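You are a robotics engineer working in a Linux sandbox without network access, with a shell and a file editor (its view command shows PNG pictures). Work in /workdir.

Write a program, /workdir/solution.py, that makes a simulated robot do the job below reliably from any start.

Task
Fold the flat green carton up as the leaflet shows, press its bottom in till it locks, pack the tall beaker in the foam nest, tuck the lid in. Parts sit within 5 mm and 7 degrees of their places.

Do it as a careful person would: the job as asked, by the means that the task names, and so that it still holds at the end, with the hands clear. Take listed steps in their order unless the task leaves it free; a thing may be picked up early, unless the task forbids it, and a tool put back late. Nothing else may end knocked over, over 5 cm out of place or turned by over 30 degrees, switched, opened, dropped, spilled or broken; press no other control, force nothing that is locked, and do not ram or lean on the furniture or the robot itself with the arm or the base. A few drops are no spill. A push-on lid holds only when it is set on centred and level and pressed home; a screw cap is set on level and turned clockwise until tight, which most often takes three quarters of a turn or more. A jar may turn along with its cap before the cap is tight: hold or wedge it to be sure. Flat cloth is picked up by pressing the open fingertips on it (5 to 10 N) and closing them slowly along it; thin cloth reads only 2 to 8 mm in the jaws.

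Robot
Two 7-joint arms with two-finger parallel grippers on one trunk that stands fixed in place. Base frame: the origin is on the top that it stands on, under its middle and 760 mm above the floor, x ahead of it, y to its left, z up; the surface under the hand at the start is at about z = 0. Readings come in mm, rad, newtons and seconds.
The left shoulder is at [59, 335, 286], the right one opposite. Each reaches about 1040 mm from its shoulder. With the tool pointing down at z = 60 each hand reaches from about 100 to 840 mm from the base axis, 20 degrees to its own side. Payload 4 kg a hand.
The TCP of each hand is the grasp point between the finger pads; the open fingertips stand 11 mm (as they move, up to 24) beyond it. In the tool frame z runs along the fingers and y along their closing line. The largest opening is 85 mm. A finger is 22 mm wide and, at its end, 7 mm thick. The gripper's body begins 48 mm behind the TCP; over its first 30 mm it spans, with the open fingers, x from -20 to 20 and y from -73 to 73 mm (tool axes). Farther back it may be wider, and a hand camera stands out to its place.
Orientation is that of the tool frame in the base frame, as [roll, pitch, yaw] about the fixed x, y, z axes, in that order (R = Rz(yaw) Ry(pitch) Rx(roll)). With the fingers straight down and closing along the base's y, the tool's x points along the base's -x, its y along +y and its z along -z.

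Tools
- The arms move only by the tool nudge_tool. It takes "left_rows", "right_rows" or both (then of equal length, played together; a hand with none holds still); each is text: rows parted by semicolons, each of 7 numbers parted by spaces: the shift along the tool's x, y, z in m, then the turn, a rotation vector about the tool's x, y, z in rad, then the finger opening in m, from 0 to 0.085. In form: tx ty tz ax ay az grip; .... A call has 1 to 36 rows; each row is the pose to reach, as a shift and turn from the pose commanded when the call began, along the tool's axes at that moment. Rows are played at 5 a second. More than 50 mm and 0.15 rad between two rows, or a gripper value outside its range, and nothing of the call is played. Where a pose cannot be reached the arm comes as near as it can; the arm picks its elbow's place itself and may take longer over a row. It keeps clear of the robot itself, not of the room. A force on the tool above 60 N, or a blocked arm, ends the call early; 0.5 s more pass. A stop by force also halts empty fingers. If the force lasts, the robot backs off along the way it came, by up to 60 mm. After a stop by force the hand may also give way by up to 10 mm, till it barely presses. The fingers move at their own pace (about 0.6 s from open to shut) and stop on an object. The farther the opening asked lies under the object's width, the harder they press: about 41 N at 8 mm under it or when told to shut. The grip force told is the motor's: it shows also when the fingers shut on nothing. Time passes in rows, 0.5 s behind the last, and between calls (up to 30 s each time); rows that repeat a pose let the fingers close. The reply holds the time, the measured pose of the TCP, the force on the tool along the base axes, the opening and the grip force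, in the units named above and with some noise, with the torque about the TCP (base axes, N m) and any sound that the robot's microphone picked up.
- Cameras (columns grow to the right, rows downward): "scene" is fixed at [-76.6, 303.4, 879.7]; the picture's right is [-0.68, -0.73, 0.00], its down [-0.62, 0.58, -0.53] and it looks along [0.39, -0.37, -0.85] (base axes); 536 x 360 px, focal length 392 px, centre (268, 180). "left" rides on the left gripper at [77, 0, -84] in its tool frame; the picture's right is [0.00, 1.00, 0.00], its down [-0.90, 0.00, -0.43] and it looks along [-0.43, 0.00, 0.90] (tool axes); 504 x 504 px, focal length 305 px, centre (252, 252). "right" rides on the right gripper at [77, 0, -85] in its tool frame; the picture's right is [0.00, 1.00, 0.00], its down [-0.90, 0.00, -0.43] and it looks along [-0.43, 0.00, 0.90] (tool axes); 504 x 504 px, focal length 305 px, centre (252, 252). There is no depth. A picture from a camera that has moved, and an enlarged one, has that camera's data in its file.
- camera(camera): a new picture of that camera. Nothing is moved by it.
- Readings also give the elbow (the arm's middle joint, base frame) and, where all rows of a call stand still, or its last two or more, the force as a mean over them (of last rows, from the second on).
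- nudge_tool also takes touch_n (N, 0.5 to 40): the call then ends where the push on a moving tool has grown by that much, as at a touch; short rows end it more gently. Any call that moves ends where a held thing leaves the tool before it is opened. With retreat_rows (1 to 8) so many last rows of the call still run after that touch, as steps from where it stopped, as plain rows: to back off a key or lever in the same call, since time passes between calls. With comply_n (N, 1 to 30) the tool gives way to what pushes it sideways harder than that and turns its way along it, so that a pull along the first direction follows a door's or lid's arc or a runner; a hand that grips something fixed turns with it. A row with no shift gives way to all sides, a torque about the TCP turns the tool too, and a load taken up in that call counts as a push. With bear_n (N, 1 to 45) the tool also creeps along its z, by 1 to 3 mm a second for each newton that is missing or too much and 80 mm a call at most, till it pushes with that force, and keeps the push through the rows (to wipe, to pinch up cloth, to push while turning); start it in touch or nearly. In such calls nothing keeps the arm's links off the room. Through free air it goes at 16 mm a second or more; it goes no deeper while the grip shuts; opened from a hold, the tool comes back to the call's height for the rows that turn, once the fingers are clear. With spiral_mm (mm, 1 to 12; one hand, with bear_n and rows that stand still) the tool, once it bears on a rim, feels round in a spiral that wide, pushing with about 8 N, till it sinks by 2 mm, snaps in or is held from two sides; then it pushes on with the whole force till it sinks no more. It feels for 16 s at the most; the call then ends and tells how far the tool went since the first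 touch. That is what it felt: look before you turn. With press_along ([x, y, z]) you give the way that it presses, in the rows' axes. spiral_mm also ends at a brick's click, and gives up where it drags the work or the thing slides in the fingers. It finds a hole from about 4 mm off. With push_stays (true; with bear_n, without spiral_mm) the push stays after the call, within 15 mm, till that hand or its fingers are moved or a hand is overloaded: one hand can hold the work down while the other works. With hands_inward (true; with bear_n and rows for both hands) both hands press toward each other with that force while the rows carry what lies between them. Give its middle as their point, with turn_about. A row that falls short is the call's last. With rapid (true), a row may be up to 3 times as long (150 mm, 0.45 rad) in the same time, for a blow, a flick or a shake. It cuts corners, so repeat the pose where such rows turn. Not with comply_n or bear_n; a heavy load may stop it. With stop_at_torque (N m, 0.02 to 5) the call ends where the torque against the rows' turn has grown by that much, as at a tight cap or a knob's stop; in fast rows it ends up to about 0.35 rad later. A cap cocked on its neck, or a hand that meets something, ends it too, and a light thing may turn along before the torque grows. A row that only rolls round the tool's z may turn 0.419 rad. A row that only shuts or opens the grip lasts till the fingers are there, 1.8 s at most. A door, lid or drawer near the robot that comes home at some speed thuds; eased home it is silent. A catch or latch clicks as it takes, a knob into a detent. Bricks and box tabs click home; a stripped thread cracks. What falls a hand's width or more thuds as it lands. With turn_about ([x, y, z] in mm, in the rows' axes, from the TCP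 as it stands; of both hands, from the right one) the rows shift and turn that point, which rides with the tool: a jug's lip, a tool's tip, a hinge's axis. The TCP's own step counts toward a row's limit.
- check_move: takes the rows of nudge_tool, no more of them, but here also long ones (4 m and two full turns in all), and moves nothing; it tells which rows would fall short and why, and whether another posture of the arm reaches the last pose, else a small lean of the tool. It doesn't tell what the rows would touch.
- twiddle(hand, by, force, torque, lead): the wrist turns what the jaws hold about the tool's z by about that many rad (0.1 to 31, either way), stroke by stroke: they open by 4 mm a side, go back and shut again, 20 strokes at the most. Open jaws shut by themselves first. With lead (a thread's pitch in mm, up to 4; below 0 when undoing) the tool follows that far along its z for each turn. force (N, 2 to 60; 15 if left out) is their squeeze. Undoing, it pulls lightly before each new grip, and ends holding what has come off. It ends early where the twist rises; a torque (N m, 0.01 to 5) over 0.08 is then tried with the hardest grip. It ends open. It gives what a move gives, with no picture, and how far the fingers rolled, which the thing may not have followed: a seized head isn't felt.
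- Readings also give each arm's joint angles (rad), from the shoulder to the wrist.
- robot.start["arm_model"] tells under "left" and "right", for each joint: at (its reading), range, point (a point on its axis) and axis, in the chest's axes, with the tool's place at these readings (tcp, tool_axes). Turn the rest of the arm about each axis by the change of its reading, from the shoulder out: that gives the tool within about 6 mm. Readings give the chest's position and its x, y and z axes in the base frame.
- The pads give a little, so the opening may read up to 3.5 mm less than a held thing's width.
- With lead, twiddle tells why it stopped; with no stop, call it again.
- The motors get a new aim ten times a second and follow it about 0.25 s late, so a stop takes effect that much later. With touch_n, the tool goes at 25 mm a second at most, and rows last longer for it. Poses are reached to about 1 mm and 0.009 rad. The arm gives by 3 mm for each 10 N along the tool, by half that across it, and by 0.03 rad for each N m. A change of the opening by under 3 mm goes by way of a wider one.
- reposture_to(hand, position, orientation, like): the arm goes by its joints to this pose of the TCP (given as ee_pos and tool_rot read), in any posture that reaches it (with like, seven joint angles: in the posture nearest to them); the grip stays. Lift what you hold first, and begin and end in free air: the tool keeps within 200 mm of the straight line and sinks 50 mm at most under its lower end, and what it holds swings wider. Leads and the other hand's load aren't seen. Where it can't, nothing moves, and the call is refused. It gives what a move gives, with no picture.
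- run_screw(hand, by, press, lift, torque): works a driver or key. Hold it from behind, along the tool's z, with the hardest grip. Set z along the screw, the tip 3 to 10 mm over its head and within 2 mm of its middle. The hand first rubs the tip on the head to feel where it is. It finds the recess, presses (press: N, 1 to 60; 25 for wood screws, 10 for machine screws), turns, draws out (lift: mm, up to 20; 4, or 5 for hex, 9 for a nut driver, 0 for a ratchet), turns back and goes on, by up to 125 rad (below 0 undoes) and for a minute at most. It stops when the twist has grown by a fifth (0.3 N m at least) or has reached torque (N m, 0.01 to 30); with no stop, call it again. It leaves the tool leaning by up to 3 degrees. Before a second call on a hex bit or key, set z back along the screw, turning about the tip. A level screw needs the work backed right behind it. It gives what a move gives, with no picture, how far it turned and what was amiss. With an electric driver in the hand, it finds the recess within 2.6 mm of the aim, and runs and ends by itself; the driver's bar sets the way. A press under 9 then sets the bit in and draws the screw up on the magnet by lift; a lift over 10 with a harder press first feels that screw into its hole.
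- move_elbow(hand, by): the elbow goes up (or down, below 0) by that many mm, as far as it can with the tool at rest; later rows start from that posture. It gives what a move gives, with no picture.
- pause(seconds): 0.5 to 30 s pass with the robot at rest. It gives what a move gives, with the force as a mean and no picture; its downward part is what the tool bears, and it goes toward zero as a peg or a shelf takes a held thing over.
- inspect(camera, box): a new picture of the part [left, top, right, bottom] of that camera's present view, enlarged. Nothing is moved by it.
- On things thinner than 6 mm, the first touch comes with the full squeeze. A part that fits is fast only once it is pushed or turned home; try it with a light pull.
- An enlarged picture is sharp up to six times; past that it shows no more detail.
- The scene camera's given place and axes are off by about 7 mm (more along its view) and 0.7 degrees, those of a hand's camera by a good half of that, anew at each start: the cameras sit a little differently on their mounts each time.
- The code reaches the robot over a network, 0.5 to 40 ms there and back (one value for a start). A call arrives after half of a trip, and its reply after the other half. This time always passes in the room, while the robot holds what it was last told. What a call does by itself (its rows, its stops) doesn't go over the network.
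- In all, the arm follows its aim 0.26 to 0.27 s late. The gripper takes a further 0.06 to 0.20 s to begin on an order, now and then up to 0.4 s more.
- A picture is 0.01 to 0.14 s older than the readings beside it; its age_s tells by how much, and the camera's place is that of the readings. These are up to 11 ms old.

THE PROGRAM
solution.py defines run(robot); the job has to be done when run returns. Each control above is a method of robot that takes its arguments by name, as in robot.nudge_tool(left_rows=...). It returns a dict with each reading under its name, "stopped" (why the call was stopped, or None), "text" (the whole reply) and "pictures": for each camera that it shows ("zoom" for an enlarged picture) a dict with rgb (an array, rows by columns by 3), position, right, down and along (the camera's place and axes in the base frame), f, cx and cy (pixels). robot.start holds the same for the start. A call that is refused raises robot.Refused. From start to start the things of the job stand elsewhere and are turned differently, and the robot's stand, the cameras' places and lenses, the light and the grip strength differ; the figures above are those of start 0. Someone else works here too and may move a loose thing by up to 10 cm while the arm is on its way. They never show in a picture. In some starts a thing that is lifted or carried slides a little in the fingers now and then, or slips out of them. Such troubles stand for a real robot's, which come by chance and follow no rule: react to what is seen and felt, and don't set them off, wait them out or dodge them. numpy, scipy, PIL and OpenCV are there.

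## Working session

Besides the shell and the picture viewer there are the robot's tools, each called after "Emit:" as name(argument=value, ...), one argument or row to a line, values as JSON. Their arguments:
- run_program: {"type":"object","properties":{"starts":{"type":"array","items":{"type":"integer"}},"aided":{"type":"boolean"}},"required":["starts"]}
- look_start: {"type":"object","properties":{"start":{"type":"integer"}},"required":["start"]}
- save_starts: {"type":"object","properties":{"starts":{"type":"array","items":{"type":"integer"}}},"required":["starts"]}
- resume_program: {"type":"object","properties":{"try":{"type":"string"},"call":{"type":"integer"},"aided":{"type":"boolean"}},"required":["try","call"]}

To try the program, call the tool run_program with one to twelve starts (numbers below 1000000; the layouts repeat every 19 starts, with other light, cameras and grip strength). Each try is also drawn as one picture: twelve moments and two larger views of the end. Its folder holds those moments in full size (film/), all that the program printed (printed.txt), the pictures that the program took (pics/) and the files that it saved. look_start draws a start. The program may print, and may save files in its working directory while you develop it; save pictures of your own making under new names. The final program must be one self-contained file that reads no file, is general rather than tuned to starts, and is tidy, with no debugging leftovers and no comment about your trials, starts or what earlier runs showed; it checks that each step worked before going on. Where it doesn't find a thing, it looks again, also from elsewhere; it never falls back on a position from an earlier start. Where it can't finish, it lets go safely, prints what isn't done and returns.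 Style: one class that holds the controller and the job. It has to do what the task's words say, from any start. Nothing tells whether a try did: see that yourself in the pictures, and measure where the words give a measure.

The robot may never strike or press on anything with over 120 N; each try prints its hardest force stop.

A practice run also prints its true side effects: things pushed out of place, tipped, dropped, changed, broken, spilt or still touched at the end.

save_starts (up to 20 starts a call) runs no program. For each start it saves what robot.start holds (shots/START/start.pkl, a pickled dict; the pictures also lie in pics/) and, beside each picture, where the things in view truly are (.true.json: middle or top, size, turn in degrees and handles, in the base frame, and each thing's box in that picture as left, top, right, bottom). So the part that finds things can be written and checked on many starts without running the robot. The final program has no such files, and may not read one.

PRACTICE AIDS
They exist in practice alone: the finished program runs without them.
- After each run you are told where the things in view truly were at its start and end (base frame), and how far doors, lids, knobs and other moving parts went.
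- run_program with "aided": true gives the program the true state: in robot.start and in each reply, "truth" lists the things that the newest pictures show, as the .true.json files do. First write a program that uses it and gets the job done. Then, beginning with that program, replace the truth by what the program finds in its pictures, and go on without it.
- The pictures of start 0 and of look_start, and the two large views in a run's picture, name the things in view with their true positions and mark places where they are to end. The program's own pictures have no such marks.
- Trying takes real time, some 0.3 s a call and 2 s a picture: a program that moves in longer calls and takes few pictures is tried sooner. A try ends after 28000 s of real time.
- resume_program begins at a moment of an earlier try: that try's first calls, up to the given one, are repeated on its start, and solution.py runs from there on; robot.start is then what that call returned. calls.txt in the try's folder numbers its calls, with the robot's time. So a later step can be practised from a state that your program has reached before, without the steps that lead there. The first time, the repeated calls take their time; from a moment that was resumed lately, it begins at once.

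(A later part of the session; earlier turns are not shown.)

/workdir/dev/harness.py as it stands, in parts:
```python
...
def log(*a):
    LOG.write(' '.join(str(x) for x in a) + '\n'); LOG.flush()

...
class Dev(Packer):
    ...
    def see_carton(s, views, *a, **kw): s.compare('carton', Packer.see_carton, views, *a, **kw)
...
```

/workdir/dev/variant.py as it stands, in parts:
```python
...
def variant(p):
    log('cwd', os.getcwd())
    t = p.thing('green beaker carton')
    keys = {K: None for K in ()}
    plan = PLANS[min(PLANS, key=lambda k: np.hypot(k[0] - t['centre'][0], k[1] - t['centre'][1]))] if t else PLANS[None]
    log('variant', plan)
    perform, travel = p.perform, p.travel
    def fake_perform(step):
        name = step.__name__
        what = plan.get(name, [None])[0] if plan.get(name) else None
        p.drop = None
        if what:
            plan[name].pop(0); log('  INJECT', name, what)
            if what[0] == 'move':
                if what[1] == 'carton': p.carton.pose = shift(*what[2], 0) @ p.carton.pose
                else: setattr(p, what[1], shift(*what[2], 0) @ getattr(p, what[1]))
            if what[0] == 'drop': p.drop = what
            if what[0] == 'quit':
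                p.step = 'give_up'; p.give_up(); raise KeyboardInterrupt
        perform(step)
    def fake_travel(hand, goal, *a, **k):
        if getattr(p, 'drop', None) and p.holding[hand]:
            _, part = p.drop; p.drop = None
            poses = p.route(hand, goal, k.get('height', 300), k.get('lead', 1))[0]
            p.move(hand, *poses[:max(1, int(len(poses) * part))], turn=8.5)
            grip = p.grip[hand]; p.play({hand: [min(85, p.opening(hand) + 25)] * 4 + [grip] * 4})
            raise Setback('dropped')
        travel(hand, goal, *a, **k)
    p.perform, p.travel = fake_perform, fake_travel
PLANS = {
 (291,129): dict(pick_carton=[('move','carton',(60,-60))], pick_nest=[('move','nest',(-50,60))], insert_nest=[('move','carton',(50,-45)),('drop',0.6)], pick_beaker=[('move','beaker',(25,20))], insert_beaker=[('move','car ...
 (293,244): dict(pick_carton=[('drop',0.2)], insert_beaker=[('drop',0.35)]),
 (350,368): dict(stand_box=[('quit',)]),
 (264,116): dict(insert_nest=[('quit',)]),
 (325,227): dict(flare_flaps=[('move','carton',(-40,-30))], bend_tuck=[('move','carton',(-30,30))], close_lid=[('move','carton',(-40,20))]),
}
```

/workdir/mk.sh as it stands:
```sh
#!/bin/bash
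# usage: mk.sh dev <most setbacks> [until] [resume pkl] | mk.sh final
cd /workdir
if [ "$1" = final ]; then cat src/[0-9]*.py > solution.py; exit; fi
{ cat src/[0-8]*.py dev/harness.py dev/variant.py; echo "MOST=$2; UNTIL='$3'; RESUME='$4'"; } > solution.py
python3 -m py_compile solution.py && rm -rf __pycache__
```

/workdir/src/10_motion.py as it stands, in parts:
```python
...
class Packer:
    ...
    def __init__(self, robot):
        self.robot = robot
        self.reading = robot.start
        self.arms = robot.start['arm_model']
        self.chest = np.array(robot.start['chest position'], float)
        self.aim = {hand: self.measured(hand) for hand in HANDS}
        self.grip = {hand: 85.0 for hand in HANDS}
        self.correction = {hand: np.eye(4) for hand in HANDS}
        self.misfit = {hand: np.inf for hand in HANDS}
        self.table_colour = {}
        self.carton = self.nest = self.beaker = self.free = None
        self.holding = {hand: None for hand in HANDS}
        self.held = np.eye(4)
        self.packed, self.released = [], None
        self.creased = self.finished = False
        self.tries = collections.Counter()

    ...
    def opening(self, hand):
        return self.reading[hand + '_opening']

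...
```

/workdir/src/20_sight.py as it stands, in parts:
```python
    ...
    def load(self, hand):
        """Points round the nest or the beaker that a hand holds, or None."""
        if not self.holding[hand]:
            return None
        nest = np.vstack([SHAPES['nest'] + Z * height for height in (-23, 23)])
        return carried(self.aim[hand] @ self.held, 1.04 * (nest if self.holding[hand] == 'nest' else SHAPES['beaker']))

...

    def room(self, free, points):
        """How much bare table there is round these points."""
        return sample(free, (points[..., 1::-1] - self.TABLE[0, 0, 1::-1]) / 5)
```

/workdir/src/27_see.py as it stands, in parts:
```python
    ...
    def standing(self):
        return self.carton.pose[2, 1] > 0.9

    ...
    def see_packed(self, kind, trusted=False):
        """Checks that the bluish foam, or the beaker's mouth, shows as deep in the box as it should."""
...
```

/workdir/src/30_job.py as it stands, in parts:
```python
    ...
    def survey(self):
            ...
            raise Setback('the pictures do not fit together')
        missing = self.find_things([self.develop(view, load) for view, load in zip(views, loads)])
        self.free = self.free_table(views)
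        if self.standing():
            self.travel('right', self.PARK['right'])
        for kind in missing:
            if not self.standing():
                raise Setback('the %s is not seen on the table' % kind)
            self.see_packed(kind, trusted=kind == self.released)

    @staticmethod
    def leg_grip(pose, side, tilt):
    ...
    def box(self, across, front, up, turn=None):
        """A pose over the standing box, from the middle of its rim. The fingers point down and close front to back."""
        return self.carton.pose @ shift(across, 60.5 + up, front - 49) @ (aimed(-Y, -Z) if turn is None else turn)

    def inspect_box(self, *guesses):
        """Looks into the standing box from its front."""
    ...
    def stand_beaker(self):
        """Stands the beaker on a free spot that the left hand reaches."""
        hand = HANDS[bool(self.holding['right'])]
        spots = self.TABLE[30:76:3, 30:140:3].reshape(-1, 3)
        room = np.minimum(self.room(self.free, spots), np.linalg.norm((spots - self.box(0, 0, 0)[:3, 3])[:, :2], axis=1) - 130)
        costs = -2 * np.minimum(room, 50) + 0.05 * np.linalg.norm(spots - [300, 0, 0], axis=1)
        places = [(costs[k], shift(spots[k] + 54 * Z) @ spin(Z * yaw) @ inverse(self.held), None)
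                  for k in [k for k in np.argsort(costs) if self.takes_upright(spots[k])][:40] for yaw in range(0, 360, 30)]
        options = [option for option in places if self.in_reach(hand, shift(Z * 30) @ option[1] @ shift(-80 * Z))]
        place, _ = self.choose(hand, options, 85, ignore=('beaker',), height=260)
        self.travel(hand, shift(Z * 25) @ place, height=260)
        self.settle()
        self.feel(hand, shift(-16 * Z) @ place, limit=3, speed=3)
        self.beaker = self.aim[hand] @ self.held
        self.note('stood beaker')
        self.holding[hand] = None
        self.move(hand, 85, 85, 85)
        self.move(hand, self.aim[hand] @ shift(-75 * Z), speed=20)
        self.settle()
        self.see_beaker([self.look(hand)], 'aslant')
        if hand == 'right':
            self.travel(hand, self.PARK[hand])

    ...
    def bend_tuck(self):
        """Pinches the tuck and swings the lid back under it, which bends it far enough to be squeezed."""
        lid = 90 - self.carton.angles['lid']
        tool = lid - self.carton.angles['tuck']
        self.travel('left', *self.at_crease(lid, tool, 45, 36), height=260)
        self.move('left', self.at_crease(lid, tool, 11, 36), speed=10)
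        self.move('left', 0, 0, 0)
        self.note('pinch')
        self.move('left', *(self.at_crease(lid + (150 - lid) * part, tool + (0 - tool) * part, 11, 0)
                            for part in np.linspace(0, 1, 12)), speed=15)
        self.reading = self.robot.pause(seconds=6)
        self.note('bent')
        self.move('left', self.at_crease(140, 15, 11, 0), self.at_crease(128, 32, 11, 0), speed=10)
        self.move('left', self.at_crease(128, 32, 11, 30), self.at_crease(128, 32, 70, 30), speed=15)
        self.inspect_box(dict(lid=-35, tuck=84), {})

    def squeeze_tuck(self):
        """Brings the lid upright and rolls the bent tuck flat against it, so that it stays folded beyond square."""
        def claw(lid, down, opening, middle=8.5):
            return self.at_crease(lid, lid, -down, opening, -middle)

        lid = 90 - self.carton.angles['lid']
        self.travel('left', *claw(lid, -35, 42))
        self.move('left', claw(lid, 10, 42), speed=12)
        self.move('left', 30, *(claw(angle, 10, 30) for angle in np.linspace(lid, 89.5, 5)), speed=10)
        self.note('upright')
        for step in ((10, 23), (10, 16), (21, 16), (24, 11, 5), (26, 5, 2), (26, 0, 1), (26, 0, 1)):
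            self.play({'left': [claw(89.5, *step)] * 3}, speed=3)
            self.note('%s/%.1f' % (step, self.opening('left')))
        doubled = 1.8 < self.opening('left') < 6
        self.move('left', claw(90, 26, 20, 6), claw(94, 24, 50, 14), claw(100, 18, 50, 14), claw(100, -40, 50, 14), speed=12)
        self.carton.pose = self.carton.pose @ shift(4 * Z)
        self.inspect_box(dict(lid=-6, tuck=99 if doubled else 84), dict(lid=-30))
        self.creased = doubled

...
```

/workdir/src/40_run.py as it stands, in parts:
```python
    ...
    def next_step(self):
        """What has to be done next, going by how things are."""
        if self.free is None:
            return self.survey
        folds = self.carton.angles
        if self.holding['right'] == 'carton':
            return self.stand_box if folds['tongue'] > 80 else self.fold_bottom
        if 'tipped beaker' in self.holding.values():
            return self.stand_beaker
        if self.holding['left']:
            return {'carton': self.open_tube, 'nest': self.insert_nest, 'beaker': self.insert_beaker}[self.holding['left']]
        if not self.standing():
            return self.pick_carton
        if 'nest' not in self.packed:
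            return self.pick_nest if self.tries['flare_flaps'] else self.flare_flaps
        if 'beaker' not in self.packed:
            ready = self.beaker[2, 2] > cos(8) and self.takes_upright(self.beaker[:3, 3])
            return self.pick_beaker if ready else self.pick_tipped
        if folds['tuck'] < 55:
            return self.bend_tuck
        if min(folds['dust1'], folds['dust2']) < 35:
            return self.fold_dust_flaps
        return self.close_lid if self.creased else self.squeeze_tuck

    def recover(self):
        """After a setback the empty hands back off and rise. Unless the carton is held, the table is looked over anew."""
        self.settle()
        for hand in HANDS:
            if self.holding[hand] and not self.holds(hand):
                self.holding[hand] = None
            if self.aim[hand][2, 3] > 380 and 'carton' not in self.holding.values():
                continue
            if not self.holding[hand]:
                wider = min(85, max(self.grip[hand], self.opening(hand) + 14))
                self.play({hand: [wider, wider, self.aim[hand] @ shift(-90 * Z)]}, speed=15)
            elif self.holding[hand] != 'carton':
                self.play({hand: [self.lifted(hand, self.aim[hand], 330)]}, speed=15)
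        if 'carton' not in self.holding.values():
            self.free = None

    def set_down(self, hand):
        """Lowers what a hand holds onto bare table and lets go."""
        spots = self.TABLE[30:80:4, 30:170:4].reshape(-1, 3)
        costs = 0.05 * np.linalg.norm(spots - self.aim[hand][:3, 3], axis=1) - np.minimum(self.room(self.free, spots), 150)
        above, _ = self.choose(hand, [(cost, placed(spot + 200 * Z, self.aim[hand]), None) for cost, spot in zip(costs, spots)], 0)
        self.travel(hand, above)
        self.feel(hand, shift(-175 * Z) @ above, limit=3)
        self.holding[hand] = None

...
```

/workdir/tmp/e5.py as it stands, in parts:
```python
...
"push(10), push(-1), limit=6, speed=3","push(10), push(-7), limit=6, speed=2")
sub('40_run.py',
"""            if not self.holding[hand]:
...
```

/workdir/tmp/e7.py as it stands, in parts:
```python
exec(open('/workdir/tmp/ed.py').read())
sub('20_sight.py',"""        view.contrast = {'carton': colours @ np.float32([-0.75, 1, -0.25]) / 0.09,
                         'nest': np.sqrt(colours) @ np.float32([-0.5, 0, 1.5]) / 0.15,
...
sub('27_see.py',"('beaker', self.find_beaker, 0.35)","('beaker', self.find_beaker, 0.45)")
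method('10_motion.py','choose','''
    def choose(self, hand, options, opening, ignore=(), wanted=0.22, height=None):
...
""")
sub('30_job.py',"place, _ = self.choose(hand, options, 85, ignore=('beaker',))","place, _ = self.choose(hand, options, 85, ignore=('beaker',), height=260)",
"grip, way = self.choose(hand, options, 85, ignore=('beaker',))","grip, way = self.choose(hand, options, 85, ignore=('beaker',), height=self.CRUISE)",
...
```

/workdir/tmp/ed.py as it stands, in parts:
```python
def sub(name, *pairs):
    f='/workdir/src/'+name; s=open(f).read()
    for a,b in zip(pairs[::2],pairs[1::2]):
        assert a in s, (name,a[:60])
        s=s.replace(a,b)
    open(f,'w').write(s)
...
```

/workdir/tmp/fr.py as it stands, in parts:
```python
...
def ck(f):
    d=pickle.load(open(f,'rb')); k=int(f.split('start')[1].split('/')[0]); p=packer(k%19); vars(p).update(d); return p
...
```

Emit:
run_program(
  starts=[3004,3013,3008,3011,3015],
  aided=true,
)

```text
start 3004: the program ran to its end; ended at 559 s after 357 calls; force stops 0; side effects: none; picture: runs/051_start3004/film.png
truly, at the start (base frame, mm): green beaker carton middle [291.0, 129.0, 0.0], turned 38.0 degrees; foam nest middle [257.0, -135.0, 32.0], turned 76.0 degrees; tall beaker middle [418.0, -169.0, 54.0], turned -132.0 degrees; tuck flap middle [607.0, 113.0, 235.0], turned to 63.0 degrees (shut 90.0, open 0.0); tuck flap middle [622.0, -121.0, 270.0], turned to 78.0 degrees (shut 90.0, open 0.0); front wall middle [611.0, 113.0, 178.0], turned to 89.9 degrees (shut 0.0, open 90.0); tuck flap middle [620.0, 235.0, 133.0], turned to 86.0 degrees (shut 90.0, open 0.0); front wall middle [618.0, -121.0, 178.0], turned to 90.0 degrees (shut 0.0, open 90.0); first dust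 flap middle [664.0, -156.0, 242.0], turned to 80.0 degrees (shut 90.0, open 0.0); lid middle [660.0, 113.0, 242.0], turned to 87.2 degrees (shut 90.0, open -15.0); green beaker carton front wall middle [368.0, 187.0, 9.0], turned to 4.0 degrees (shut 90.0, open 4.0); other side wall middle [661.0, 167.0, 180.0], turned to 89.9 degrees (shut 0.0, open 90.0); tuck flap middle [613.0, 117.0, 111.0], turned to 58.0 degrees (shut 90.0, open 0.0); lid middle [672.0, -122.0, 259.0], turned to 67.0 degrees (shut 90.0, open -15.0); green beaker carton side wall middle [371.0, 191.0, 4.0], turned to 4.0 degrees (shut 90.0, open 4.0); green beaker carton notched bottom flap middle [420.0, 120.0, 9.0], turned to 0.3 degrees (shut 90.0, open 0.0)
truly, at the end (base frame, mm): green beaker carton middle [383.0, 127.0, 60.0], turned -180.0 degrees; foam nest middle [316.0, 257.0, 47.0], turned 3.0 degrees; tall beaker middle [418.0, -169.0, 54.0], turned -132.0 degrees; green beaker carton tuck flap middle [383.0, 127.0, 228.0], turned to 1.0 degrees (shut 90.0, open 0.0); green beaker carton lid middle [383.0, 127.0, 169.0], turned to -0.1 degrees (shut 90.0, open 0.0); green beaker carton second dust flap middle [442.0, 180.0, 138.0], turned to -16.7 degrees (shut 90.0, open 0.0); green beaker carton first dust flap middle [321.0, 179.0, 138.0], turned to -17.3 degrees (shut 90.0, open 0.0); tuck flap middle [607.0, 113.0, 235.0], turned to 63.0 degrees (shut 90.0, open 0.0); lid middle [660.0, 113.0, 242.0], turned to 87.2 degrees (shut 90.0, open -15.0); front wall middle [611.0, 113.0, 178.0], turned to 89.9 degrees (shut 0.0, open 90.0); green beaker carton front wall middle [381.0, 226.0, 58.0], turned to 89.0 degrees (shut 90.0, open 4.0); green beaker carton other side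 wall middle [437.0, 177.0, 59.0], turned to 89.0 degrees (shut 90.0, open 4.0); green beaker carton side wall middle [328.0, 176.0, 59.0], turned to 89.0 degrees (shut 90.0, open 4.0); tuck flap middle [620.0, -4.0, 267.0], turned to 87.0 degrees (shut 90.0, open 0.0); other side wall middle [661.0, 167.0, 180.0], turned to 89.9 degrees (shut 0.0, open 90.0); tuck flap middle [618.0, 351.0, 141.0], turned to 87.0 degrees (shut 90.0, open 0.0)
truly, parts that move: tuck flap turns from 90 (shut) to 0 (open) degrees: 63 at the start, 63 to 63 on the way, 63 at the end; tuck flap turns from 90 (shut) to 0 (open) degrees: 78 at the start, 78 to 78 on the way, 78 at the end; front wall turns from 0 (shut) to 90 (open) degrees: 89.9 at the start, 89.9 to 89.9 on the way, 89.9 at the end; tuck flap turns from 90 (shut) to 0 (open) degrees: 86 at the start, 86 to 86 on the way, 86 at the end; front wall turns from 0 (shut) to 90 (open) degrees: 90 at the start, 90 to 90 on the way, 90 at the end; first dust flap turns from 90 (shut) to 0 (open) degrees: 80 at the start, 80 to 88.5 on the way, 80 at the end; lid turns from 90 (shut) to -15 (open) degrees: 87.2 at the start, 87.2 to 87.2 on the way, 87.2 at the end; green beaker carton front wall turns from 90 (shut) to 4 (open) degrees: 4 at the start, 4 to 91.4 on the way, 89 at the end
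pick carton: the carton is not seen where it was
pick nest: the nest is not seen where it was
insert nest: the carton is not seen where it was
insert nest: dropped
survey: the nest is not seen in the box
survey: the nest is not seen in the box
survey: the nest is not seen in the box
survey: the nest is not seen in the box
survey: the nest is not seen in the box
Not done: put the nest in; put the beaker in; tuck the lid in.

start 3013: the program ran to its end; ended at 355 s after 229 calls; force stops 0; side effects: none; picture: runs/051_start3013/film.png
truly, at the start (base frame, mm): green beaker carton middle [293.0, 244.0, 0.0], turned 117.0 degrees; foam nest middle [184.0, -6.0, 32.0], turned 133.0 degrees; tall beaker middle [336.0, 36.0, 54.0], turned 90.0 degrees; tuck flap middle [568.0, 501.0, 141.0], turned to 87.0 degrees (shut 90.0, open 0.0); tuck flap middle [570.0, 385.0, 133.0], turned to 86.0 degrees (shut 90.0, open 0.0); tuck flap middle [572.0, 29.0, 270.0], turned to 78.0 degrees (shut 90.0, open 0.0); first dust flap middle [611.0, 465.0, 121.0], turned to 82.0 degrees (shut 90.0, open 0.0); lid middle [618.0, 499.0, 135.0], turned to 72.0 degrees (shut 90.0, open -15.0); second dust flap middle [616.0, 418.0, 121.0], turned to 84.5 degrees (shut 90.0, open 0.0); lid middle [620.0, 383.0, 131.0], turned to 76.5 degrees (shut 90.0, open -15.0); second dust flap middle [614.0, 534.0, 121.0], turned to 82.0 degrees (shut 90.0, open 0.0); lid middle [459.0, 526.0, 32.0], turned to 6.8 degrees (shut 90.0, open -15.0); lid middle [431.0, 503.0, 25.0], turned to 5.1 degrees (shut 90.0, open -15.0); front wall middle [568.0, 29.0, 178.0], turned to 90.0 degrees (shut 0.0, open 90.0); lid middle [446.0, 518.0, 27.0], turned to 5.6 degrees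 (shut 90.0, open -15.0); other side wall middle [612.0, 317.0, 180.0], turned to 89.9 degrees (shut 0.0, open 90.0)
truly, at the end (base frame, mm): green beaker carton middle [316.0, 144.0, 11.0], turned 122.0 degrees; foam nest middle [178.0, -8.0, 32.0], turned 130.0 degrees; tall beaker middle [336.0, 36.0, 54.0], turned 90.0 degrees; tuck flap middle [557.0, 263.0, 235.0], turned to 63.0 degrees (shut 90.0, open 0.0); lid middle [610.0, 263.0, 242.0], turned to 87.2 degrees (shut 90.0, open -15.0); tuck flap middle [570.0, 146.0, 267.0], turned to 87.0 degrees (shut 90.0, open 0.0); front wall middle [561.0, 263.0, 178.0], turned to 89.9 degrees (shut 0.0, open 90.0); second dust flap middle [613.0, 181.0, 242.0], turned to 80.0 degrees (shut 90.0, open 0.0); lid middle [619.0, 146.0, 258.0], turned to 68.5 degrees (shut 90.0, open -15.0); white foam pad middle [724.0, 312.0, 336.0], turned -90.0 degrees; side wall middle [610.0, 208.0, 179.0], turned to 89.9 degrees (shut 0.0, open 90.0); front wall middle [566.0, 146.0, 178.0], turned to 89.9 degrees (shut 0.0, open 90.0); tuck flap middle [570.0, 385.0, 133.0], turned to 86.0 degrees (shut 90.0, open 0.0); other side wall middle [616.0, 201.0, 179.0], turned to 89.9 degrees (shut 0.0, open 90.0); white foam pad middle [726.0, 401.0, 336.0], turned -90.0 degrees; white foam pad middle [725.0, 221.0, 336.0], turned -90.0 degrees
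truly, parts that move: tuck flap turns from 90 (shut) to 0 (open) degrees: 87 at the start, 87 to 87 on the way, 87 at the end; tuck flap turns from 90 (shut) to 0 (open) degrees: 86 at the start, 86 to 86 on the way, 86 at the end; tuck flap turns from 90 (shut) to 0 (open) degrees: 78 at the start, 78 to 78 on the way, 78 at the end; first dust flap turns from 90 (shut) to 0 (open) degrees: 82 at the start, 80 to 88.5 on the way, 80 at the end; lid turns from 90 (shut) to -15 (open) degrees: 72 at the start, 72 to 72 on the way, 72 at the end; second dust flap turns from 90 (shut) to 0 (open) degrees: 84.5 at the start, 84.5 to 84.5 on the way, 84.5 at the end; lid turns from 90 (shut) to -15 (open) degrees: 76.5 at the start, 76.5 to 76.5 on the way, 76.5 at the end; second dust flap turns from 90 (shut) to 0 (open) degrees: 82 at the start, 82 to 82 on the way, 82 at the end
pick carton: dropped
survey: the carton is not seen on the table
pick carton: the carton is not seen where it was
pick carton: the carton is not seen where it was
survey: the carton is not seen on the table
pick carton: the carton is not seen where it was
pick carton: the carton is not seen where it was
survey: the carton is not seen on the table
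Not done: fold the carton and lock its bottom; put the nest in; put the beaker in; tuck the lid in.

start 3008: the program ran to its end; ended at 189 s after 113 calls; force stops 0; side effects: none; picture: runs/051_start3008/film.png
truly, at the start (base frame, mm): green beaker carton middle [350.0, 368.0, 0.0], turned -94.0 degrees; foam nest middle [226.0, 38.0, 32.0], turned -139.0 degrees; tall beaker middle [389.0, 11.0, 54.0], turned 137.0 degrees; tuck flap middle [622.0, 79.0, 270.0], turned to 78.0 degrees (shut 90.0, open 0.0); tuck flap middle [619.0, 551.0, 141.0], turned to 87.0 degrees (shut 90.0, open 0.0); tuck flap middle [607.0, 313.0, 235.0], turned to 63.0 degrees (shut 90.0, open 0.0); tuck flap middle [620.0, 196.0, 267.0], turned to 87.0 degrees (shut 90.0, open 0.0); tuck flap middle [620.0, 435.0, 133.0], turned to 86.0 degrees (shut 90.0, open 0.0); front wall middle [618.0, 79.0, 178.0], turned to 90.0 degrees (shut 0.0, open 90.0); second dust flap middle [658.0, 347.0, 239.0], turned to 88.5 degrees (shut 90.0, open 0.0); gift carton blank middle [400.0, 575.0, 38.0], turned -90.0 degrees; first dust flap middle [665.0, 44.0, 242.0], turned to 80.0 degrees (shut 90.0, open 0.0); front wall middle [611.0, 313.0, 178.0], turned to 89.9 degrees (shut 0.0, open 90.0); lid middle [672.0, 78.0, 259.0], turned to 67.0 degrees (shut 90.0, open -15.0); other side wall middle [662.0, 367.0, 180.0], turned to 89.9 degrees (shut 0.0, open 90.0); lid middle [668.0, 549.0, 135.0], turned to 72.0 degrees (shut 90.0, open -15.0)
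truly, at the end (base frame, mm): green beaker carton middle [352.0, 271.0, 0.0], turned 174.0 degrees; foam nest middle [223.0, 16.0, 32.0], turned -138.0 degrees; tall beaker middle [389.0, 11.0, 54.0], turned 137.0 degrees; green beaker carton first dust flap middle [286.0, 198.0, 53.0], turned to -5.8 degrees (shut 90.0, open 0.0); green beaker carton lid middle [341.0, 162.0, 5.0], turned to 4.9 degrees (shut 90.0, open 0.0); green beaker carton second dust flap middle [397.0, 187.0, 53.0], turned to 0.0 degrees (shut 90.0, open 0.0); green beaker carton front wall middle [350.0, 273.0, 100.0], turned to 89.0 degrees (shut 90.0, open 4.0); green beaker carton side wall middle [296.0, 277.0, 50.0], turned to 89.0 degrees (shut 90.0, open 4.0); green beaker carton other side wall middle [405.0, 266.0, 50.0], turned to 89.0 degrees (shut 90.0, open 4.0); beaker board middle [317.0, 34.0, 4.0], turned -77.0 degrees; green beaker carton notched bottom flap middle [355.0, 328.0, 70.0], turned to 89.9 degrees (shut 90.0, open 0.0); green beaker carton first hooked bottom flap middle [322.0, 332.0, 35.0], turned to 90.0 degrees (shut 90.0, open 0.0); green beaker carton bottom tongue flap middle [357.0, 329.0, 27.0], turned to 89.8 degrees (shut 90.0, open 0.0); green beaker carton second hooked bottom flap middle [391.0, 325.0, 34.0], turned to 89.9 degrees (shut 90.0, open 0.0); tuck flap middle [620.0, 196.0, 267.0], turned to 87.0 degrees (shut 90.0, open 0.0); tuck flap middle [622.0, 79.0, 270.0], turned to 78.0 degrees (shut 90.0, open 0.0)
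truly, parts that move: tuck flap turns from 90 (shut) to 0 (open) degrees: 78 at the start, 78 to 78 on the way, 78 at the end; tuck flap turns from 90 (shut) to 0 (open) degrees: 87 at the start, 87 to 87 on the way, 87 at the end; tuck flap turns from 90 (shut) to 0 (open) degrees: 63 at the start, 63 to 63 on the way, 63 at the end; tuck flap turns from 90 (shut) to 0 (open) degrees: 87 at the start, 87 to 87 on the way, 87 at the end; tuck flap turns from 90 (shut) to 0 (open) degrees: 86 at the start, 86 to 86 on the way, 86 at the end; front wall turns from 0 (shut) to 90 (open) degrees: 90 at the start, 90 to 90 on the way, 90 at the end; second dust flap turns from 90 (shut) to 0 (open) degrees: 88.5 at the start, 80 to 88.5 on the way, 80 at the end; first dust flap turns from 90 (shut) to 0 (open) degrees: 80 at the start, 80 to 80 on the way, 80 at the end
Not done: put the nest in; put the beaker in; tuck the lid in.

start 3011: the program ran to its end; ended at 286 s after 159 calls; force stops 0; side effects: none; picture: runs/051_start3011/film.png
truly, at the start (base frame, mm): green beaker carton middle [264.0, 116.0, 0.0], turned -21.0 degrees; foam nest middle [228.0, -182.0, 32.0], turned 119.0 degrees; tall beaker middle [340.0, -157.0, 54.0], turned 87.0 degrees; tuck flap middle [607.0, 113.0, 235.0], turned to 63.0 degrees (shut 90.0, open 0.0); front wall middle [611.0, 113.0, 178.0], turned to 89.9 degrees (shut 0.0, open 90.0); second dust flap middle [658.0, 147.0, 239.0], turned to 88.5 degrees (shut 90.0, open 0.0); tuck flap middle [622.0, -121.0, 270.0], turned to 78.0 degrees (shut 90.0, open 0.0); lid middle [660.0, 113.0, 242.0], turned to 87.2 degrees (shut 90.0, open -15.0); front wall middle [618.0, -121.0, 178.0], turned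 to 90.0 degrees (shut 0.0, open 90.0); boxed beaker leaflet middle [648.0, -366.0, 124.0], turned -92.0 degrees; side wall middle [667.0, -176.0, 179.0], turned to 90.0 degrees (shut 0.0, open 90.0); first dust flap middle [664.0, -156.0, 242.0], turned to 80.0 degrees (shut 90.0, open 0.0); tuck flap middle [620.0, 235.0, 133.0], turned to 86.0 degrees (shut 90.0, open 0.0); other side wall middle [661.0, 167.0, 180.0], turned to 89.9 degrees (shut 0.0, open 90.0); tuck flap middle [612.0, -115.0, 111.0], turned to 58.0 degrees (shut 90.0, open 0.0); tuck flap middle [613.0, 117.0, 111.0], turned to 58.0 degrees (shut 90.0, open 0.0)
truly, at the end (base frame, mm): green beaker carton middle [386.0, 130.0, 60.0], turned 180.0 degrees; foam nest middle [236.0, 233.0, 52.0], turned 6.0 degrees; tall beaker middle [340.0, -157.0, 54.0], turned 87.0 degrees; green beaker carton tuck flap middle [386.0, 131.0, 228.0], turned to 0.0 degrees (shut 90.0, open 0.0); green beaker carton first dust flap middle [327.0, 183.0, 139.0], turned to -11.5 degrees (shut 90.0, open 0.0); green beaker carton lid middle [386.0, 130.0, 169.0], turned to 0.0 degrees (shut 90.0, open 0.0); green beaker carton side wall middle [331.0, 180.0, 59.0], turned to 89.0 degrees (shut 90.0, open 4.0); green beaker carton front wall middle [385.0, 230.0, 58.0], turned to 89.0 degrees (shut 90.0, open 4.0); second hooked bottom flap middle [323.0, 353.0, 38.0], turned to 3.6 degrees (shut 90.0, open 0.0); second hooked bottom flap middle [309.0, 357.0, 31.0], turned to 2.5 degrees (shut 90.0, open 0.0); bottom tongue flap middle [315.0, 374.0, 40.0], turned to -3.5 degrees (shut 90.0, open 0.0); bottom tongue flap middle [289.0, 380.0, 31.0], turned to -3.5 degrees (shut 90.0, open 0.0); gift carton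 blank middle [360.0, 354.0, 15.0], turned -106.0 degrees; gift carton blank middle [400.0, 375.0, 38.0], turned -90.0 degrees; tuck flap middle [607.0, 113.0, 235.0], turned to 63.0 degrees (shut 90.0, open 0.0); front wall middle [611.0, 113.0, 178.0], turned to 89.9 degrees (shut 0.0, open 90.0)
truly, parts that move: tuck flap turns from 90 (shut) to 0 (open) degrees: 63 at the start, 63 to 63 on the way, 63 at the end; front wall turns from 0 (shut) to 90 (open) degrees: 89.9 at the start, 89.9 to 89.9 on the way, 89.9 at the end; second dust flap turns from 90 (shut) to 0 (open) degrees: 88.5 at the start, 80 to 88.5 on the way, 80 at the end; tuck flap turns from 90 (shut) to 0 (open) degrees: 78 at the start, 78 to 78 on the way, 78 at the end; lid turns from 90 (shut) to -15 (open) degrees: 87.2 at the start, 2.4 to 87.2 on the way, 67 at the end; front wall turns from 0 (shut) to 90 (open) degrees: 90 at the start, 90 to 90 on the way, 90 at the end; side wall turns from 0 (shut) to 90 (open) degrees: 90 at the start, 90 to 90 on the way, 90 at the end; first dust flap turns from 90 (shut) to 0 (open) degrees: 80 at the start, 80 to 88.5 on the way, 80 at the end
Not done: put the nest in; put the beaker in; tuck the lid in.

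start 3015: the program ran to its end; ended at 501 s after 291 calls; force stops 0; side effects: none; picture: runs/051_start3015/film.png
truly, at the start (base frame, mm): green beaker carton middle [325.0, 227.0, 1.0], turned -68.0 degrees; foam nest middle [207.0, 3.0, 32.0], turned -108.0 degrees; tall beaker middle [366.0, 45.0, 54.0], turned 104.0 degrees; tuck flap middle [607.0, 313.0, 235.0], turned to 63.0 degrees (shut 90.0, open 0.0); tuck flap middle [622.0, 79.0, 270.0], turned to 78.0 degrees (shut 90.0, open 0.0); second dust flap middle [658.0, 347.0, 239.0], turned to 88.5 degrees (shut 90.0, open 0.0); tuck flap middle [620.0, 435.0, 133.0], turned to 86.0 degrees (shut 90.0, open 0.0); front wall middle [611.0, 313.0, 178.0], turned to 89.9 degrees (shut 0.0, open 90.0); front wall middle [618.0, 79.0, 178.0], turned to 90.0 degrees (shut 0.0, open 90.0); beaker board middle [305.0, 4.0, 4.0], turned -87.0 degrees; lid middle [660.0, 313.0, 242.0], turned to 87.2 degrees (shut 90.0, open -15.0); tuck flap middle [619.0, 551.0, 141.0], turned to 87.0 degrees (shut 90.0, open 0.0); count key middle [239.0, -108.0, 37.0], slid to -0.0 (shut 0.0, open 5.0); other side wall middle [662.0, 367.0, 180.0], turned to 89.9 degrees (shut 0.0, open 90.0); first dust flap middle [665.0, 44.0, 242.0], turned to 80.0 degrees (shut 90.0, open 0.0); tally counter middle [255.0, -125.0, 23.0], turned -90.0 degrees
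truly, at the end (base frame, mm): green beaker carton middle [385.0, 185.0, 60.0], turned 179.0 degrees; foam nest middle [386.0, 233.0, 27.0], turned -1.0 degrees; tall beaker middle [384.0, 231.0, 61.0], turned 118.0 degrees; green beaker carton tuck flap middle [385.0, 175.0, 227.0], turned to 1.1 degrees (shut 90.0, open 0.0); green beaker carton lid middle [385.0, 181.0, 169.0], turned to -5.6 degrees (shut 90.0, open 0.0); tuck flap middle [607.0, 313.0, 235.0], turned to 63.0 degrees (shut 90.0, open 0.0); green beaker carton first dust flap middle [347.0, 239.0, 131.0], turned to 51.1 degrees (shut 90.0, open 0.0); green beaker carton second dust flap middle [424.0, 237.0, 131.0], turned to 52.2 degrees (shut 90.0, open 0.0); front wall middle [611.0, 313.0, 178.0], turned to 89.9 degrees (shut 0.0, open 90.0); lid middle [669.0, 196.0, 258.0], turned to 68.5 degrees (shut 90.0, open -15.0); front wall middle [616.0, 196.0, 178.0], turned to 89.9 degrees (shut 0.0, open 90.0); tuck flap middle [622.0, 79.0, 270.0], turned to 78.0 degrees (shut 90.0, open 0.0); green beaker carton front wall middle [385.0, 285.0, 58.0], turned to 89.0 degrees (shut 90.0, open 4.0); green beaker carton side wall middle [331.0, 236.0, 59.0], turned to 89.0 degrees (shut 90.0, open 4.0); green beaker carton other side wall middle [440.0, 234.0, 59.0], turned to 89.0 degrees (shut 90.0, open 4.0); tuck flap middle [613.0, 317.0, 111.0], turned to 58.0 degrees (shut 90.0, open 0.0)
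truly, parts that move: tuck flap turns from 90 (shut) to 0 (open) degrees: 63 at the start, 63 to 63 on the way, 63 at the end; tuck flap turns from 90 (shut) to 0 (open) degrees: 78 at the start, 78 to 78 on the way, 78 at the end; second dust flap turns from 90 (shut) to 0 (open) degrees: 88.5 at the start, 80 to 88.5 on the way, 80 at the end; tuck flap turns from 90 (shut) to 0 (open) degrees: 86 at the start, 86 to 86 on the way, 86 at the end; front wall turns from 0 (shut) to 90 (open) degrees: 89.9 at the start, 89.9 to 89.9 on the way, 89.9 at the end; front wall turns from 0 (shut) to 90 (open) degrees: 90 at the start, 90 to 90 on the way, 90 at the end; lid turns from 90 (shut) to -15 (open) degrees: 87.2 at the start, 67 to 87.2 on the way, 68.5 at the end; tuck flap turns from 90 (shut) to 0 (open) degrees: 87 at the start, 87 to 87 on the way, 87 at the end
flare flaps: the left hand was stopped: a row fell short
Not done: tuck the lid in.
```

```bash
cd /workdir; f() { sed -E 's/(hook|notched|tongue|tube)[0-9]?=[-0-9]+ //g; s/ F \[.*op / op /; s/  +/ /g' | cut -c1-${1:-190}; }; head -1 runs/051_start3015/log.txt; sed -n '/^flare_flaps/,$p' runs/051_start3015/log.txt | grep -v -E '^    (nest|beaker|[0-9(])' | f | head -70; echo; sed -n '/INJECT/,$p' runs/051_start3011/log.txt | f;  echo; sed -n '/INJECT/,$p' runs/051_start3013/log.txt | f | head -24
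```

```text
cwd /workdir/runs/051_start3015
flare_flaps call 128 t 222.1
 SHORT [('left', [0.37, 0.27, -0.04, 2.22, -0.02, 0.6, -1.96], array([349.3, 196. , 132.2]))]
SETBACK c131 the left hand was stopped: a row fell short
 fail nest beaker c131 t227 dust1=-2 lid=-3 tuck=16 ([386.0, 173.0, 60.0], 180.0, 90) op 40.3 84.9 ('nest', [207.0, 3.0, 32.0], 0) ('beaker', [366.0, 45.0, 54.0], 0)
recover call 131 t 227.2
 SHORT [('left', [0.4, 0.14, -0.02, 2.07, 0.0, 0.92, -2.0], array([344.7, 201.3, 203.7]))]
survey call 134 t 231.5
 see c153 thin 0.81 0.99 0.84 0.59/117 0.59/118 err [0.2 0.5 0.4] [0. 1. 0.] nest [ 0.7 -0.6 1.3] 0 2 0 beaker [0.5 0. 0.1] 1 0
pick_nest call 154 t 259.2
 see c157 nest 0.96/108 moved [-0. 1. -1.] nest [-0. -0.4 0.6] 0 2 0
insert_nest call 163 t 273.0
 see c166 nest held 0.61/24 moved [ 0. 2. -4.] nest [-0.3 3.3 4.4] 0 2 1
 see c166 cart standing 0.67/65 moved [ 0. -0. -0.]
 see c177 cart standing 0.79/150 moved [ 0. 0. -4.] err [0. 0.5 0.5] [0. 0. 0.]
pick_beaker call 177 t 298.5
 see c180 beak upright 0.90/40 moved [-0. 0. 1.] beaker [0.4 0.3 1.4] 0 0
insert_beaker call 186 t 310.6
 see c189 beak held 0.84/23 moved [ 0. 0. -1.] beaker [0.2 0.7 0.7] 0 1
 see c189 cart standing 0.68/100 moved [ 0. -0. -0.]
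 see c200 cart standing 0.82/161 moved [-2. 0. -3.] err [ 0.7 0.5 -0. ] [0. 1. 0.]
 INJECT bend_tuck ('move', 'carton', (-30, 30))
bend_tuck call 200 t 331.5
 pinch c203 t338 dust1=-2 tuck=4 ([386.0, 167.0, 60.0], 179.0, 90) op 0.0 84.9
 bent c205 t350 dust1=-13 lid=-42 tuck=3 ([386.0, 166.0, 60.0], 180.0, 90) op 0.0 84.9
 see c210 cart standing 0.73/123 0.65/100 moved [-29. 0. -30.] err [0.1 0.9 1. ] [-0. -1. 1.] lid=-27 tuck=84(3)
fold_dust_flaps call 210 t 358.9
 see c219 cart standing 0.85/143 0.67/86 0.67/90 moved [ 1. -0. -0.] err [0.7 0.9 1. ] [ 0. -0. 0.] dust1=52 dust2=53 tuck=85(3)
squeeze_tuck call 219 t 374.1
 upright c222 t383 dust1=51 dust2=52 lid=-3 tuck=3 ([386.0, 166.0, 60.0], 180.0, 90) op 29.5 84.9
 see c233 cart standing 0.80/124 0.80/126 moved [-1. 0. -2.] err [1.5 0.9 0.3] [0. 0. 0.] lid=-8 tuck=84(1)
squeeze_tuck call 233 t 400.2
 upright c236 t408 dust1=51 dust2=52 lid=-2 ([386.0, 169.0, 60.0], 179.0, 90) op 30.2 84.9
 see c247 cart standing 0.83/133 0.78/116 moved [-0. 0. -1.] err [1.6 0.9 1. ] [0. 0. 0.] lid=-7 tuck=86(1)
squeeze_tuck call 247 t 424.4
 upright c250 t432 dust1=51 dust2=52 lid=-2 ([386.0, 171.0, 60.0], 179.0, 90) op 29.7 84.9
 see c261 cart standing 0.79/123 0.74/107 moved [-0. 0. -2.] err [1.1 1. 0.9] [0. 0. 0.] lid=-7 tuck=85(1)
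squeeze_tuck call 261 t 448.6
 upright c264 t456 dust1=51 dust2=52 lid=-2 ([386.0, 173.0, 60.0], 179.0, 90) op 30.6 84.9
 JUMP m nest (271, [387.0, 221.0, 27.0], -1.0, 2) (272, [386.0, 230.0, 27.0], -1.0, 2) nudge_tool
 JUMP beaker (271, [385.0, 218.0, 61.0], 118.0, 2) (272, [384.0, 227.0, 61.0], 118.0, 2) nudge_tool
 see c275 cart standing 0.82/133 0.78/120 moved [ 0. -0. 6.] err [1.5 0.9 1.4] [0. 0. 0.] lid=-7 tuck=84(1)
squeeze_tuck call 275 t 472.8
 upright c278 t480 dust1=51 dust2=52 ([386.0, 182.0, 60.0], 179.0, 90) op 30.3 84.9
 see c289 cart standing 0.82/128 0.77/111 moved [-0. 0. -1.] err [0.1 1. 1.4] [0. 0. 0.] lid=-7 tuck=85(1)
recover call 289 t 497.0
 end nest beaker c291 t501 dust1=51 dust2=52 lid=-6 ([385.0, 185.0, 60.0], 179.0, 90) op 84.9 84.9 ('nest', [386.0, 233.0, 27.0], 2) ('beaker', [384.0, 231.0, 61.0], 2)
UNFINISHED 500.6

 INJECT insert_nest ('quit',)
<lambda> call 152 t 262.3
recover call 157 t 281.9
 end nest beaker c159 t286 dust1=-12 dust2=-18 None op 31.5 84.9 ('nest', [236.0, 233.0, 52.0], 90) ('beaker', [340.0, -157.0, 54.0], 0)
UNFINISHED 285.6

 INJECT pick_carton ('drop', 0.2)
pick_carton call 19 t 18.7
 call 21 reposture_to []
 plan (array([0., 0., 0.]), 1, 0)
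 see c26 cart lying 0.95/92 moved [-0. -1. 0.] err [-0.4 -0.8 -0.3] [-1. -0. 0.]
 JUMP carton (31, [293.0, 244.0, 0.0], 117.0, 0) (32, [297.0, 246.0, 41.0], 117.0, 13) nudge_tool
 call 35 nudge_tool ['heard: thud']
SETBACK c35 dropped
 fail nest beaker c35 t62 ([316.0, 144.0, 11.0], 122.0, 6) op 14.5 70.0 ('nest', [178.0, -8.0, 32.0], 0) ('beaker', [336.0, 36.0, 54.0], 0)
recover call 35 t 61.9
survey call 36 t 62.9
 see c55 thin 0.48 dust2=0(-12) lid=0(16) nest [ 6.6 2.4 -0.2] 3 1 0 beaker [ 0.1 0.7 -0.7] 0 0
SETBACK c55 the carton is not seen on the table
 fail nest beaker c55 t82 dust2=-12 lid=16 ([316.0, 144.0, 11.0], 122.0, 6) op 84.7 85.3 ('nest', [178.0, -8.0, 32.0], 0) ('beaker', [336.0, 36.0, 54.0], 0)
recover call 55 t 81.5
survey call 58 t 91.2
 see c76 thin 0.64 0.89 0.67 0.70/135 0.70/135 nest [ 0.4 0.8 -0.5] 0 1 0 beaker [ 0.3 1.1 -0.8] 1 0
pick_carton call 76 t 109.0
 plan (array([0., 0., 0.]), 1, 0)
 see c82 cart lying 0.48/23 moved [-0. 0. 0.] err [ 1.4 -1.1 -5.7] [-5. -3. -1.] dust2=0(-12)
SETBACK c82 the carton is not seen where it was
 fail nest beaker c82 t130 dust2=-12 ([316.0, 144.0, 11.0], 122.0, 6) op 47.7 70.7 ('nest', [178.0, -8.0, 32.0], 0) ('beaker', [336.0, 36.0, 54.0], 0)
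recover call 82 t 130.3
survey call 84 t 133.8
```

```bash
cd /workdir; tail -9 runs/051_start3011/calls.txt; ls runs/051_start3011/film; export OMP_NUM_THREADS=1; cat > tmp/p1.py <<'E'
__name__='x'
exec(open('/workdir/tmp/fr.py').read())
p=ck(glob.glob('/workdir/runs/051_start3011/ckpt_*lambda*.pkl')[0]); print(p.aim['left'].round(2), p.held.round(2))
q=ck(sorted(glob.glob('/workdir/runs/051_start3011/ckpt_*recover*.pkl'))[-1]); print(q.aim['left'].round(2), q.reading['text'][:500])
E
python3 tmp/p1.py
```

```text
151 261.2 s nudge_tool
152 262.3 s nudge_tool
153 268.5 s nudge_tool
154 273.2 s nudge_tool
155 275.7 s nudge_tool
156 280.9 s nudge_tool
157 281.9 s pause
158 282.9 s pause
159 285.6 s nudge_tool
00_0s.png
01_17s.png
02_48s.png
03_64s.png
04_83s.png
05_101s.png
06_127s.png
07_150s.png
08_178s.png
09_209s.png
10_250s.png
11_286s.png
[[  -0.5    0.9    0.1  193.6]
 [   0.9    0.5   -0.1 -197.8]
 [  -0.2    0.    -1.   102.3]
 [   0.     0.     0.     1. ]] [[ 1.  -0.  -0.2  1.4]
 [ 0.  -1.  -0.  37.2]
 [-0.2 -0.  -1.  30.9]
 [ 0.   0.   0.   1. ]]
[[ -0.5   0.9   0.1 272.5]
 [  0.9   0.5  -0.1 170.8]
 [ -0.2   0.   -1.  206.7]
 [  0.    0.    0.    1. ]] t: 281.9
left_ee_pos: [272.5, 170.8, 206.7]
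left_tool_rot: [3.121, 0.183, 2.084]
left_wrist_force: [-0.9, -0.5, 7.4]
left_mean force: [-1.0, -0.18, 6.92]
left_moment: [0.32, -0.36, 0.08]
left_opening: 17.9
left_finger_force: 30.9
left_joint angles: [-1.152, -0.496, -1.168, 2.295, -0.709, 1.058, -1.717]
left_elbow: [-30.4, 143.3, 652.3]
right_ee_pos: [381.5, -401.5, 396.9]
right_tool_rot: [-3.138, 0.0, -0.344]
right_wrist_force: [0.3, 0.0, 0.2]
right_mean force: [0.0, 0.15, 0.12]
right_moment: [0
```

```bash
cd /workdir; export OMP_NUM_THREADS=1 OPENBLAS_NUM_THREADS=1; grep -H -E "JUMP (m nest|beaker)" runs/051*/log.txt runs/04[126]*/log.txt | cut -c6-150 | head; python3 - <<'E'
exec(open('tmp/ed.py').read())
sub('10_motion.py',"self.creased = self.finished = False","self.surveyed = self.creased = self.finished = False")
sub('40_run.py',"        if self.free is None:\n            return self.survey","        if not self.surveyed:\n            return self.survey",
"        if 'carton' not in self.holding.values():\n            self.free = None\n","        self.surveyed = 'carton' in self.holding.values()\n",
'''        spots = self.TABLE[30:80:4, 30:170:4].reshape(-1, 3)
        costs = 0.05 * np.linalg.norm(spots - self.aim[hand][:3, 3], axis=1) - np.minimum(self.room(self.free, spots), 150)
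''','''        spots, room = self.free_spots()
        costs = 0.05 * np.linalg.norm(spots - self.aim[hand][:3, 3], axis=1) - np.minimum(room, 150)
''')
sub('20_sight.py','''    def room(self, free, points):''','''    def free_spots(self):
        """Spots on the table and how much room there is round each, the standing box counted in."""
        spots = self.TABLE[30:76:3, 30:170:3].reshape(-1, 3)
        room = self.room(self.free, spots)
        if self.standing():
            room = np.minimum(room, np.linalg.norm((spots - self.box(0, 0, 0)[:3, 3])[:, :2], axis=1) - 130)
        return spots, room

    def room(self, free, points):''')
sub('30_job.py','''        spots = self.TABLE[30:76:3, 30:140:3].reshape(-1, 3)
        room = np.minimum(self.room(self.free, spots), np.linalg.norm((spots - self.box(0, 0, 0)[:3, 3])[:, :2], axis=1) - 130)
''','''        spots, room = self.free_spots()
''',
'''            self.see_packed(kind, trusted=kind == self.released)
''','''            self.see_packed(kind, trusted=kind == self.released)
        self.surveyed = True
''',
"self.inspect_box(dict(lid=-35, tuck=84), {})","self.inspect_box(dict(lid=-35, tuck=84), dict(lid=-30, tuck=0), {})",
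"self.inspect_box(dict(lid=-6, tuck=99 if doubled else 84), dict(lid=-30))","self.inspect_box(dict(lid=-6, tuck=99 if doubled else 84), dict(lid=-30), dict(lid=-6, tuck=99 if doubled else 0))")
E
cat > tmp/p2.py <<'E'
exec(open('/workdir/tmp/k.py').read())
for f in ['051_start3015/see_210_carton.pkl','051_start3015/see_233_carton.pkl']+[g[14:] for r in ('2025','2027','2030','2032') for g in sorted(glob.glob('/workdir/runs/047_start%s/see_*carton.pkl'%r))[-4:-1:2]]:
    p,v,d=load('/workdir/runs/'+f); out=[]
    for g in (dict(lid=-35,tuck=84),dict(lid=-30,tuck=0),dict(lid=-6,tuck=84),dict(lid=-6,tuck=0)):
        q=p.carton
        try: p.see_carton(v,'standing',g); out.append('%.2f/%.0f lid%.0f tuck%.0f'%(p.carton.support,p.carton.score,p.carton.angles['lid'],p.carton.angles['tuck']))
        except Setback: out.append('--')
        p.carton=q
    print(f[9:22],d['step'],out)
E
python3 tmp/p2.py
```

```text
051_start3008/log.txt:      JUMP m nest (112, [226.0, 37.0, 34.0], -139.0, 3) (113, [223.0, 16.0, 32.0], -138.0, 0) nudge_tool
051_start3015/log.txt:      JUMP m nest (271, [387.0, 221.0, 27.0], -1.0, 2) (272, [386.0, 230.0, 27.0], -1.0, 2) nudge_tool
051_start3015/log.txt:      JUMP beaker (271, [385.0, 218.0, 61.0], 118.0, 2) (272, [384.0, 227.0, 61.0], 118.0, 2) nudge_tool
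3015/see_210_ bend_tuck ['0.73/123 lid-27 tuck84', '0.82/160 lid-26 tuck0', '0.73/124 lid-26 tuck84', '0.82/162 lid-25 tuck0']
3015/see_233_ squeeze_tuck ['0.75/108 lid-42 tuck84', '0.91/165 lid-7 tuck0', '0.80/124 lid-8 tuck82', '0.91/163 lid-7 tuck0']
2025/see_198_ bend_tuck ['0.95/195 lid-38 tuck84', '0.85/175 lid-37 tuck-0', '0.93/199 lid-37 tuck84', '0.76/140 lid-6 tuck0']
2025/see_223_ squeeze_tuck ['0.82/130 lid-11 tuck88', '0.69/92 lid-12 tuck0', '0.81/127 lid-11 tuck87', '0.70/94 lid-12 tuck0']
2027/see_193_ bend_tuck ['0.94/213 lid-36 tuck84', '0.85/175 lid-36 tuck-0', '0.94/213 lid-36 tuck84', '0.78/149 lid-7 tuck0']
2027/see_217_ squeeze_tuck ['0.96/182 lid-11 tuck86', '0.83/138 lid-12 tuck0', '0.96/182 lid-11 tuck85', '0.78/120 lid2 tuck0']
2030/see_198_ bend_tuck ['0.96/218 lid-37 tuck84', '0.86/179 lid-37 tuck0', '0.96/220 lid-36 tuck84', '0.79/154 lid-5 tuck0']
2030/see_223_ squeeze_tuck ['0.95/178 lid-11 tuck86', '0.83/134 lid-12 tuck0', '0.95/181 lid-11 tuck87', '0.83/134 lid-12 tuck0']
2032/see_227_ bend_tuck ['0.92/201 lid-38 tuck84', '0.85/172 lid-38 tuck0', '0.92/198 lid-37 tuck84', '0.76/141 lid-5 tuck0']
2032/see_251_ squeeze_tuck ['0.95/173 lid-11 tuck87', '0.83/132 lid-14 tuck0', '0.95/173 lid-10 tuck87', '0.77/113 lid2 tuck0']
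```

```bash
cd /workdir; python3 - <<'E'
s=open('dev/variant.py').read()
s=s[:s.index('PLANS = {')]
a=s.index("    log('cwd'"); b=s.index("    log('variant'")
s=s[:a]+"    plan = PLANS.get(int(os.getcwd().split('start')[-1]), {})\n"+s[b:]
s=s.replace("[min(85, p.opening(hand) + 25)] * 4","[85] * 3")
s+='''PLANS = {
 3023: dict(insert_nest=[('drop',0.4)], pick_beaker=[('move','beaker',(25,20))], insert_beaker=[('move','carton',(-40,60))], close_lid=[('move','carton',(-40,20))]),
 3032: dict(insert_beaker=[('drop',0.35)], bend_tuck=[('move','carton',(-30,30))]),
 3030: dict(insert_nest=[('quit',)]),
 3034: dict(pick_carton=[('move','carton',(18,-22))], pick_nest=[('move','nest',(-25,30))], insert_nest=[('move','carton',(25,-25))], insert_beaker=[('drop',0.2)], squeeze_tuck=[('move','carton',(20,-25))]),
}
'''
open('dev/variant.py','w').write(s)
E
./mk.sh dev 14
```

```text
(no output)
```

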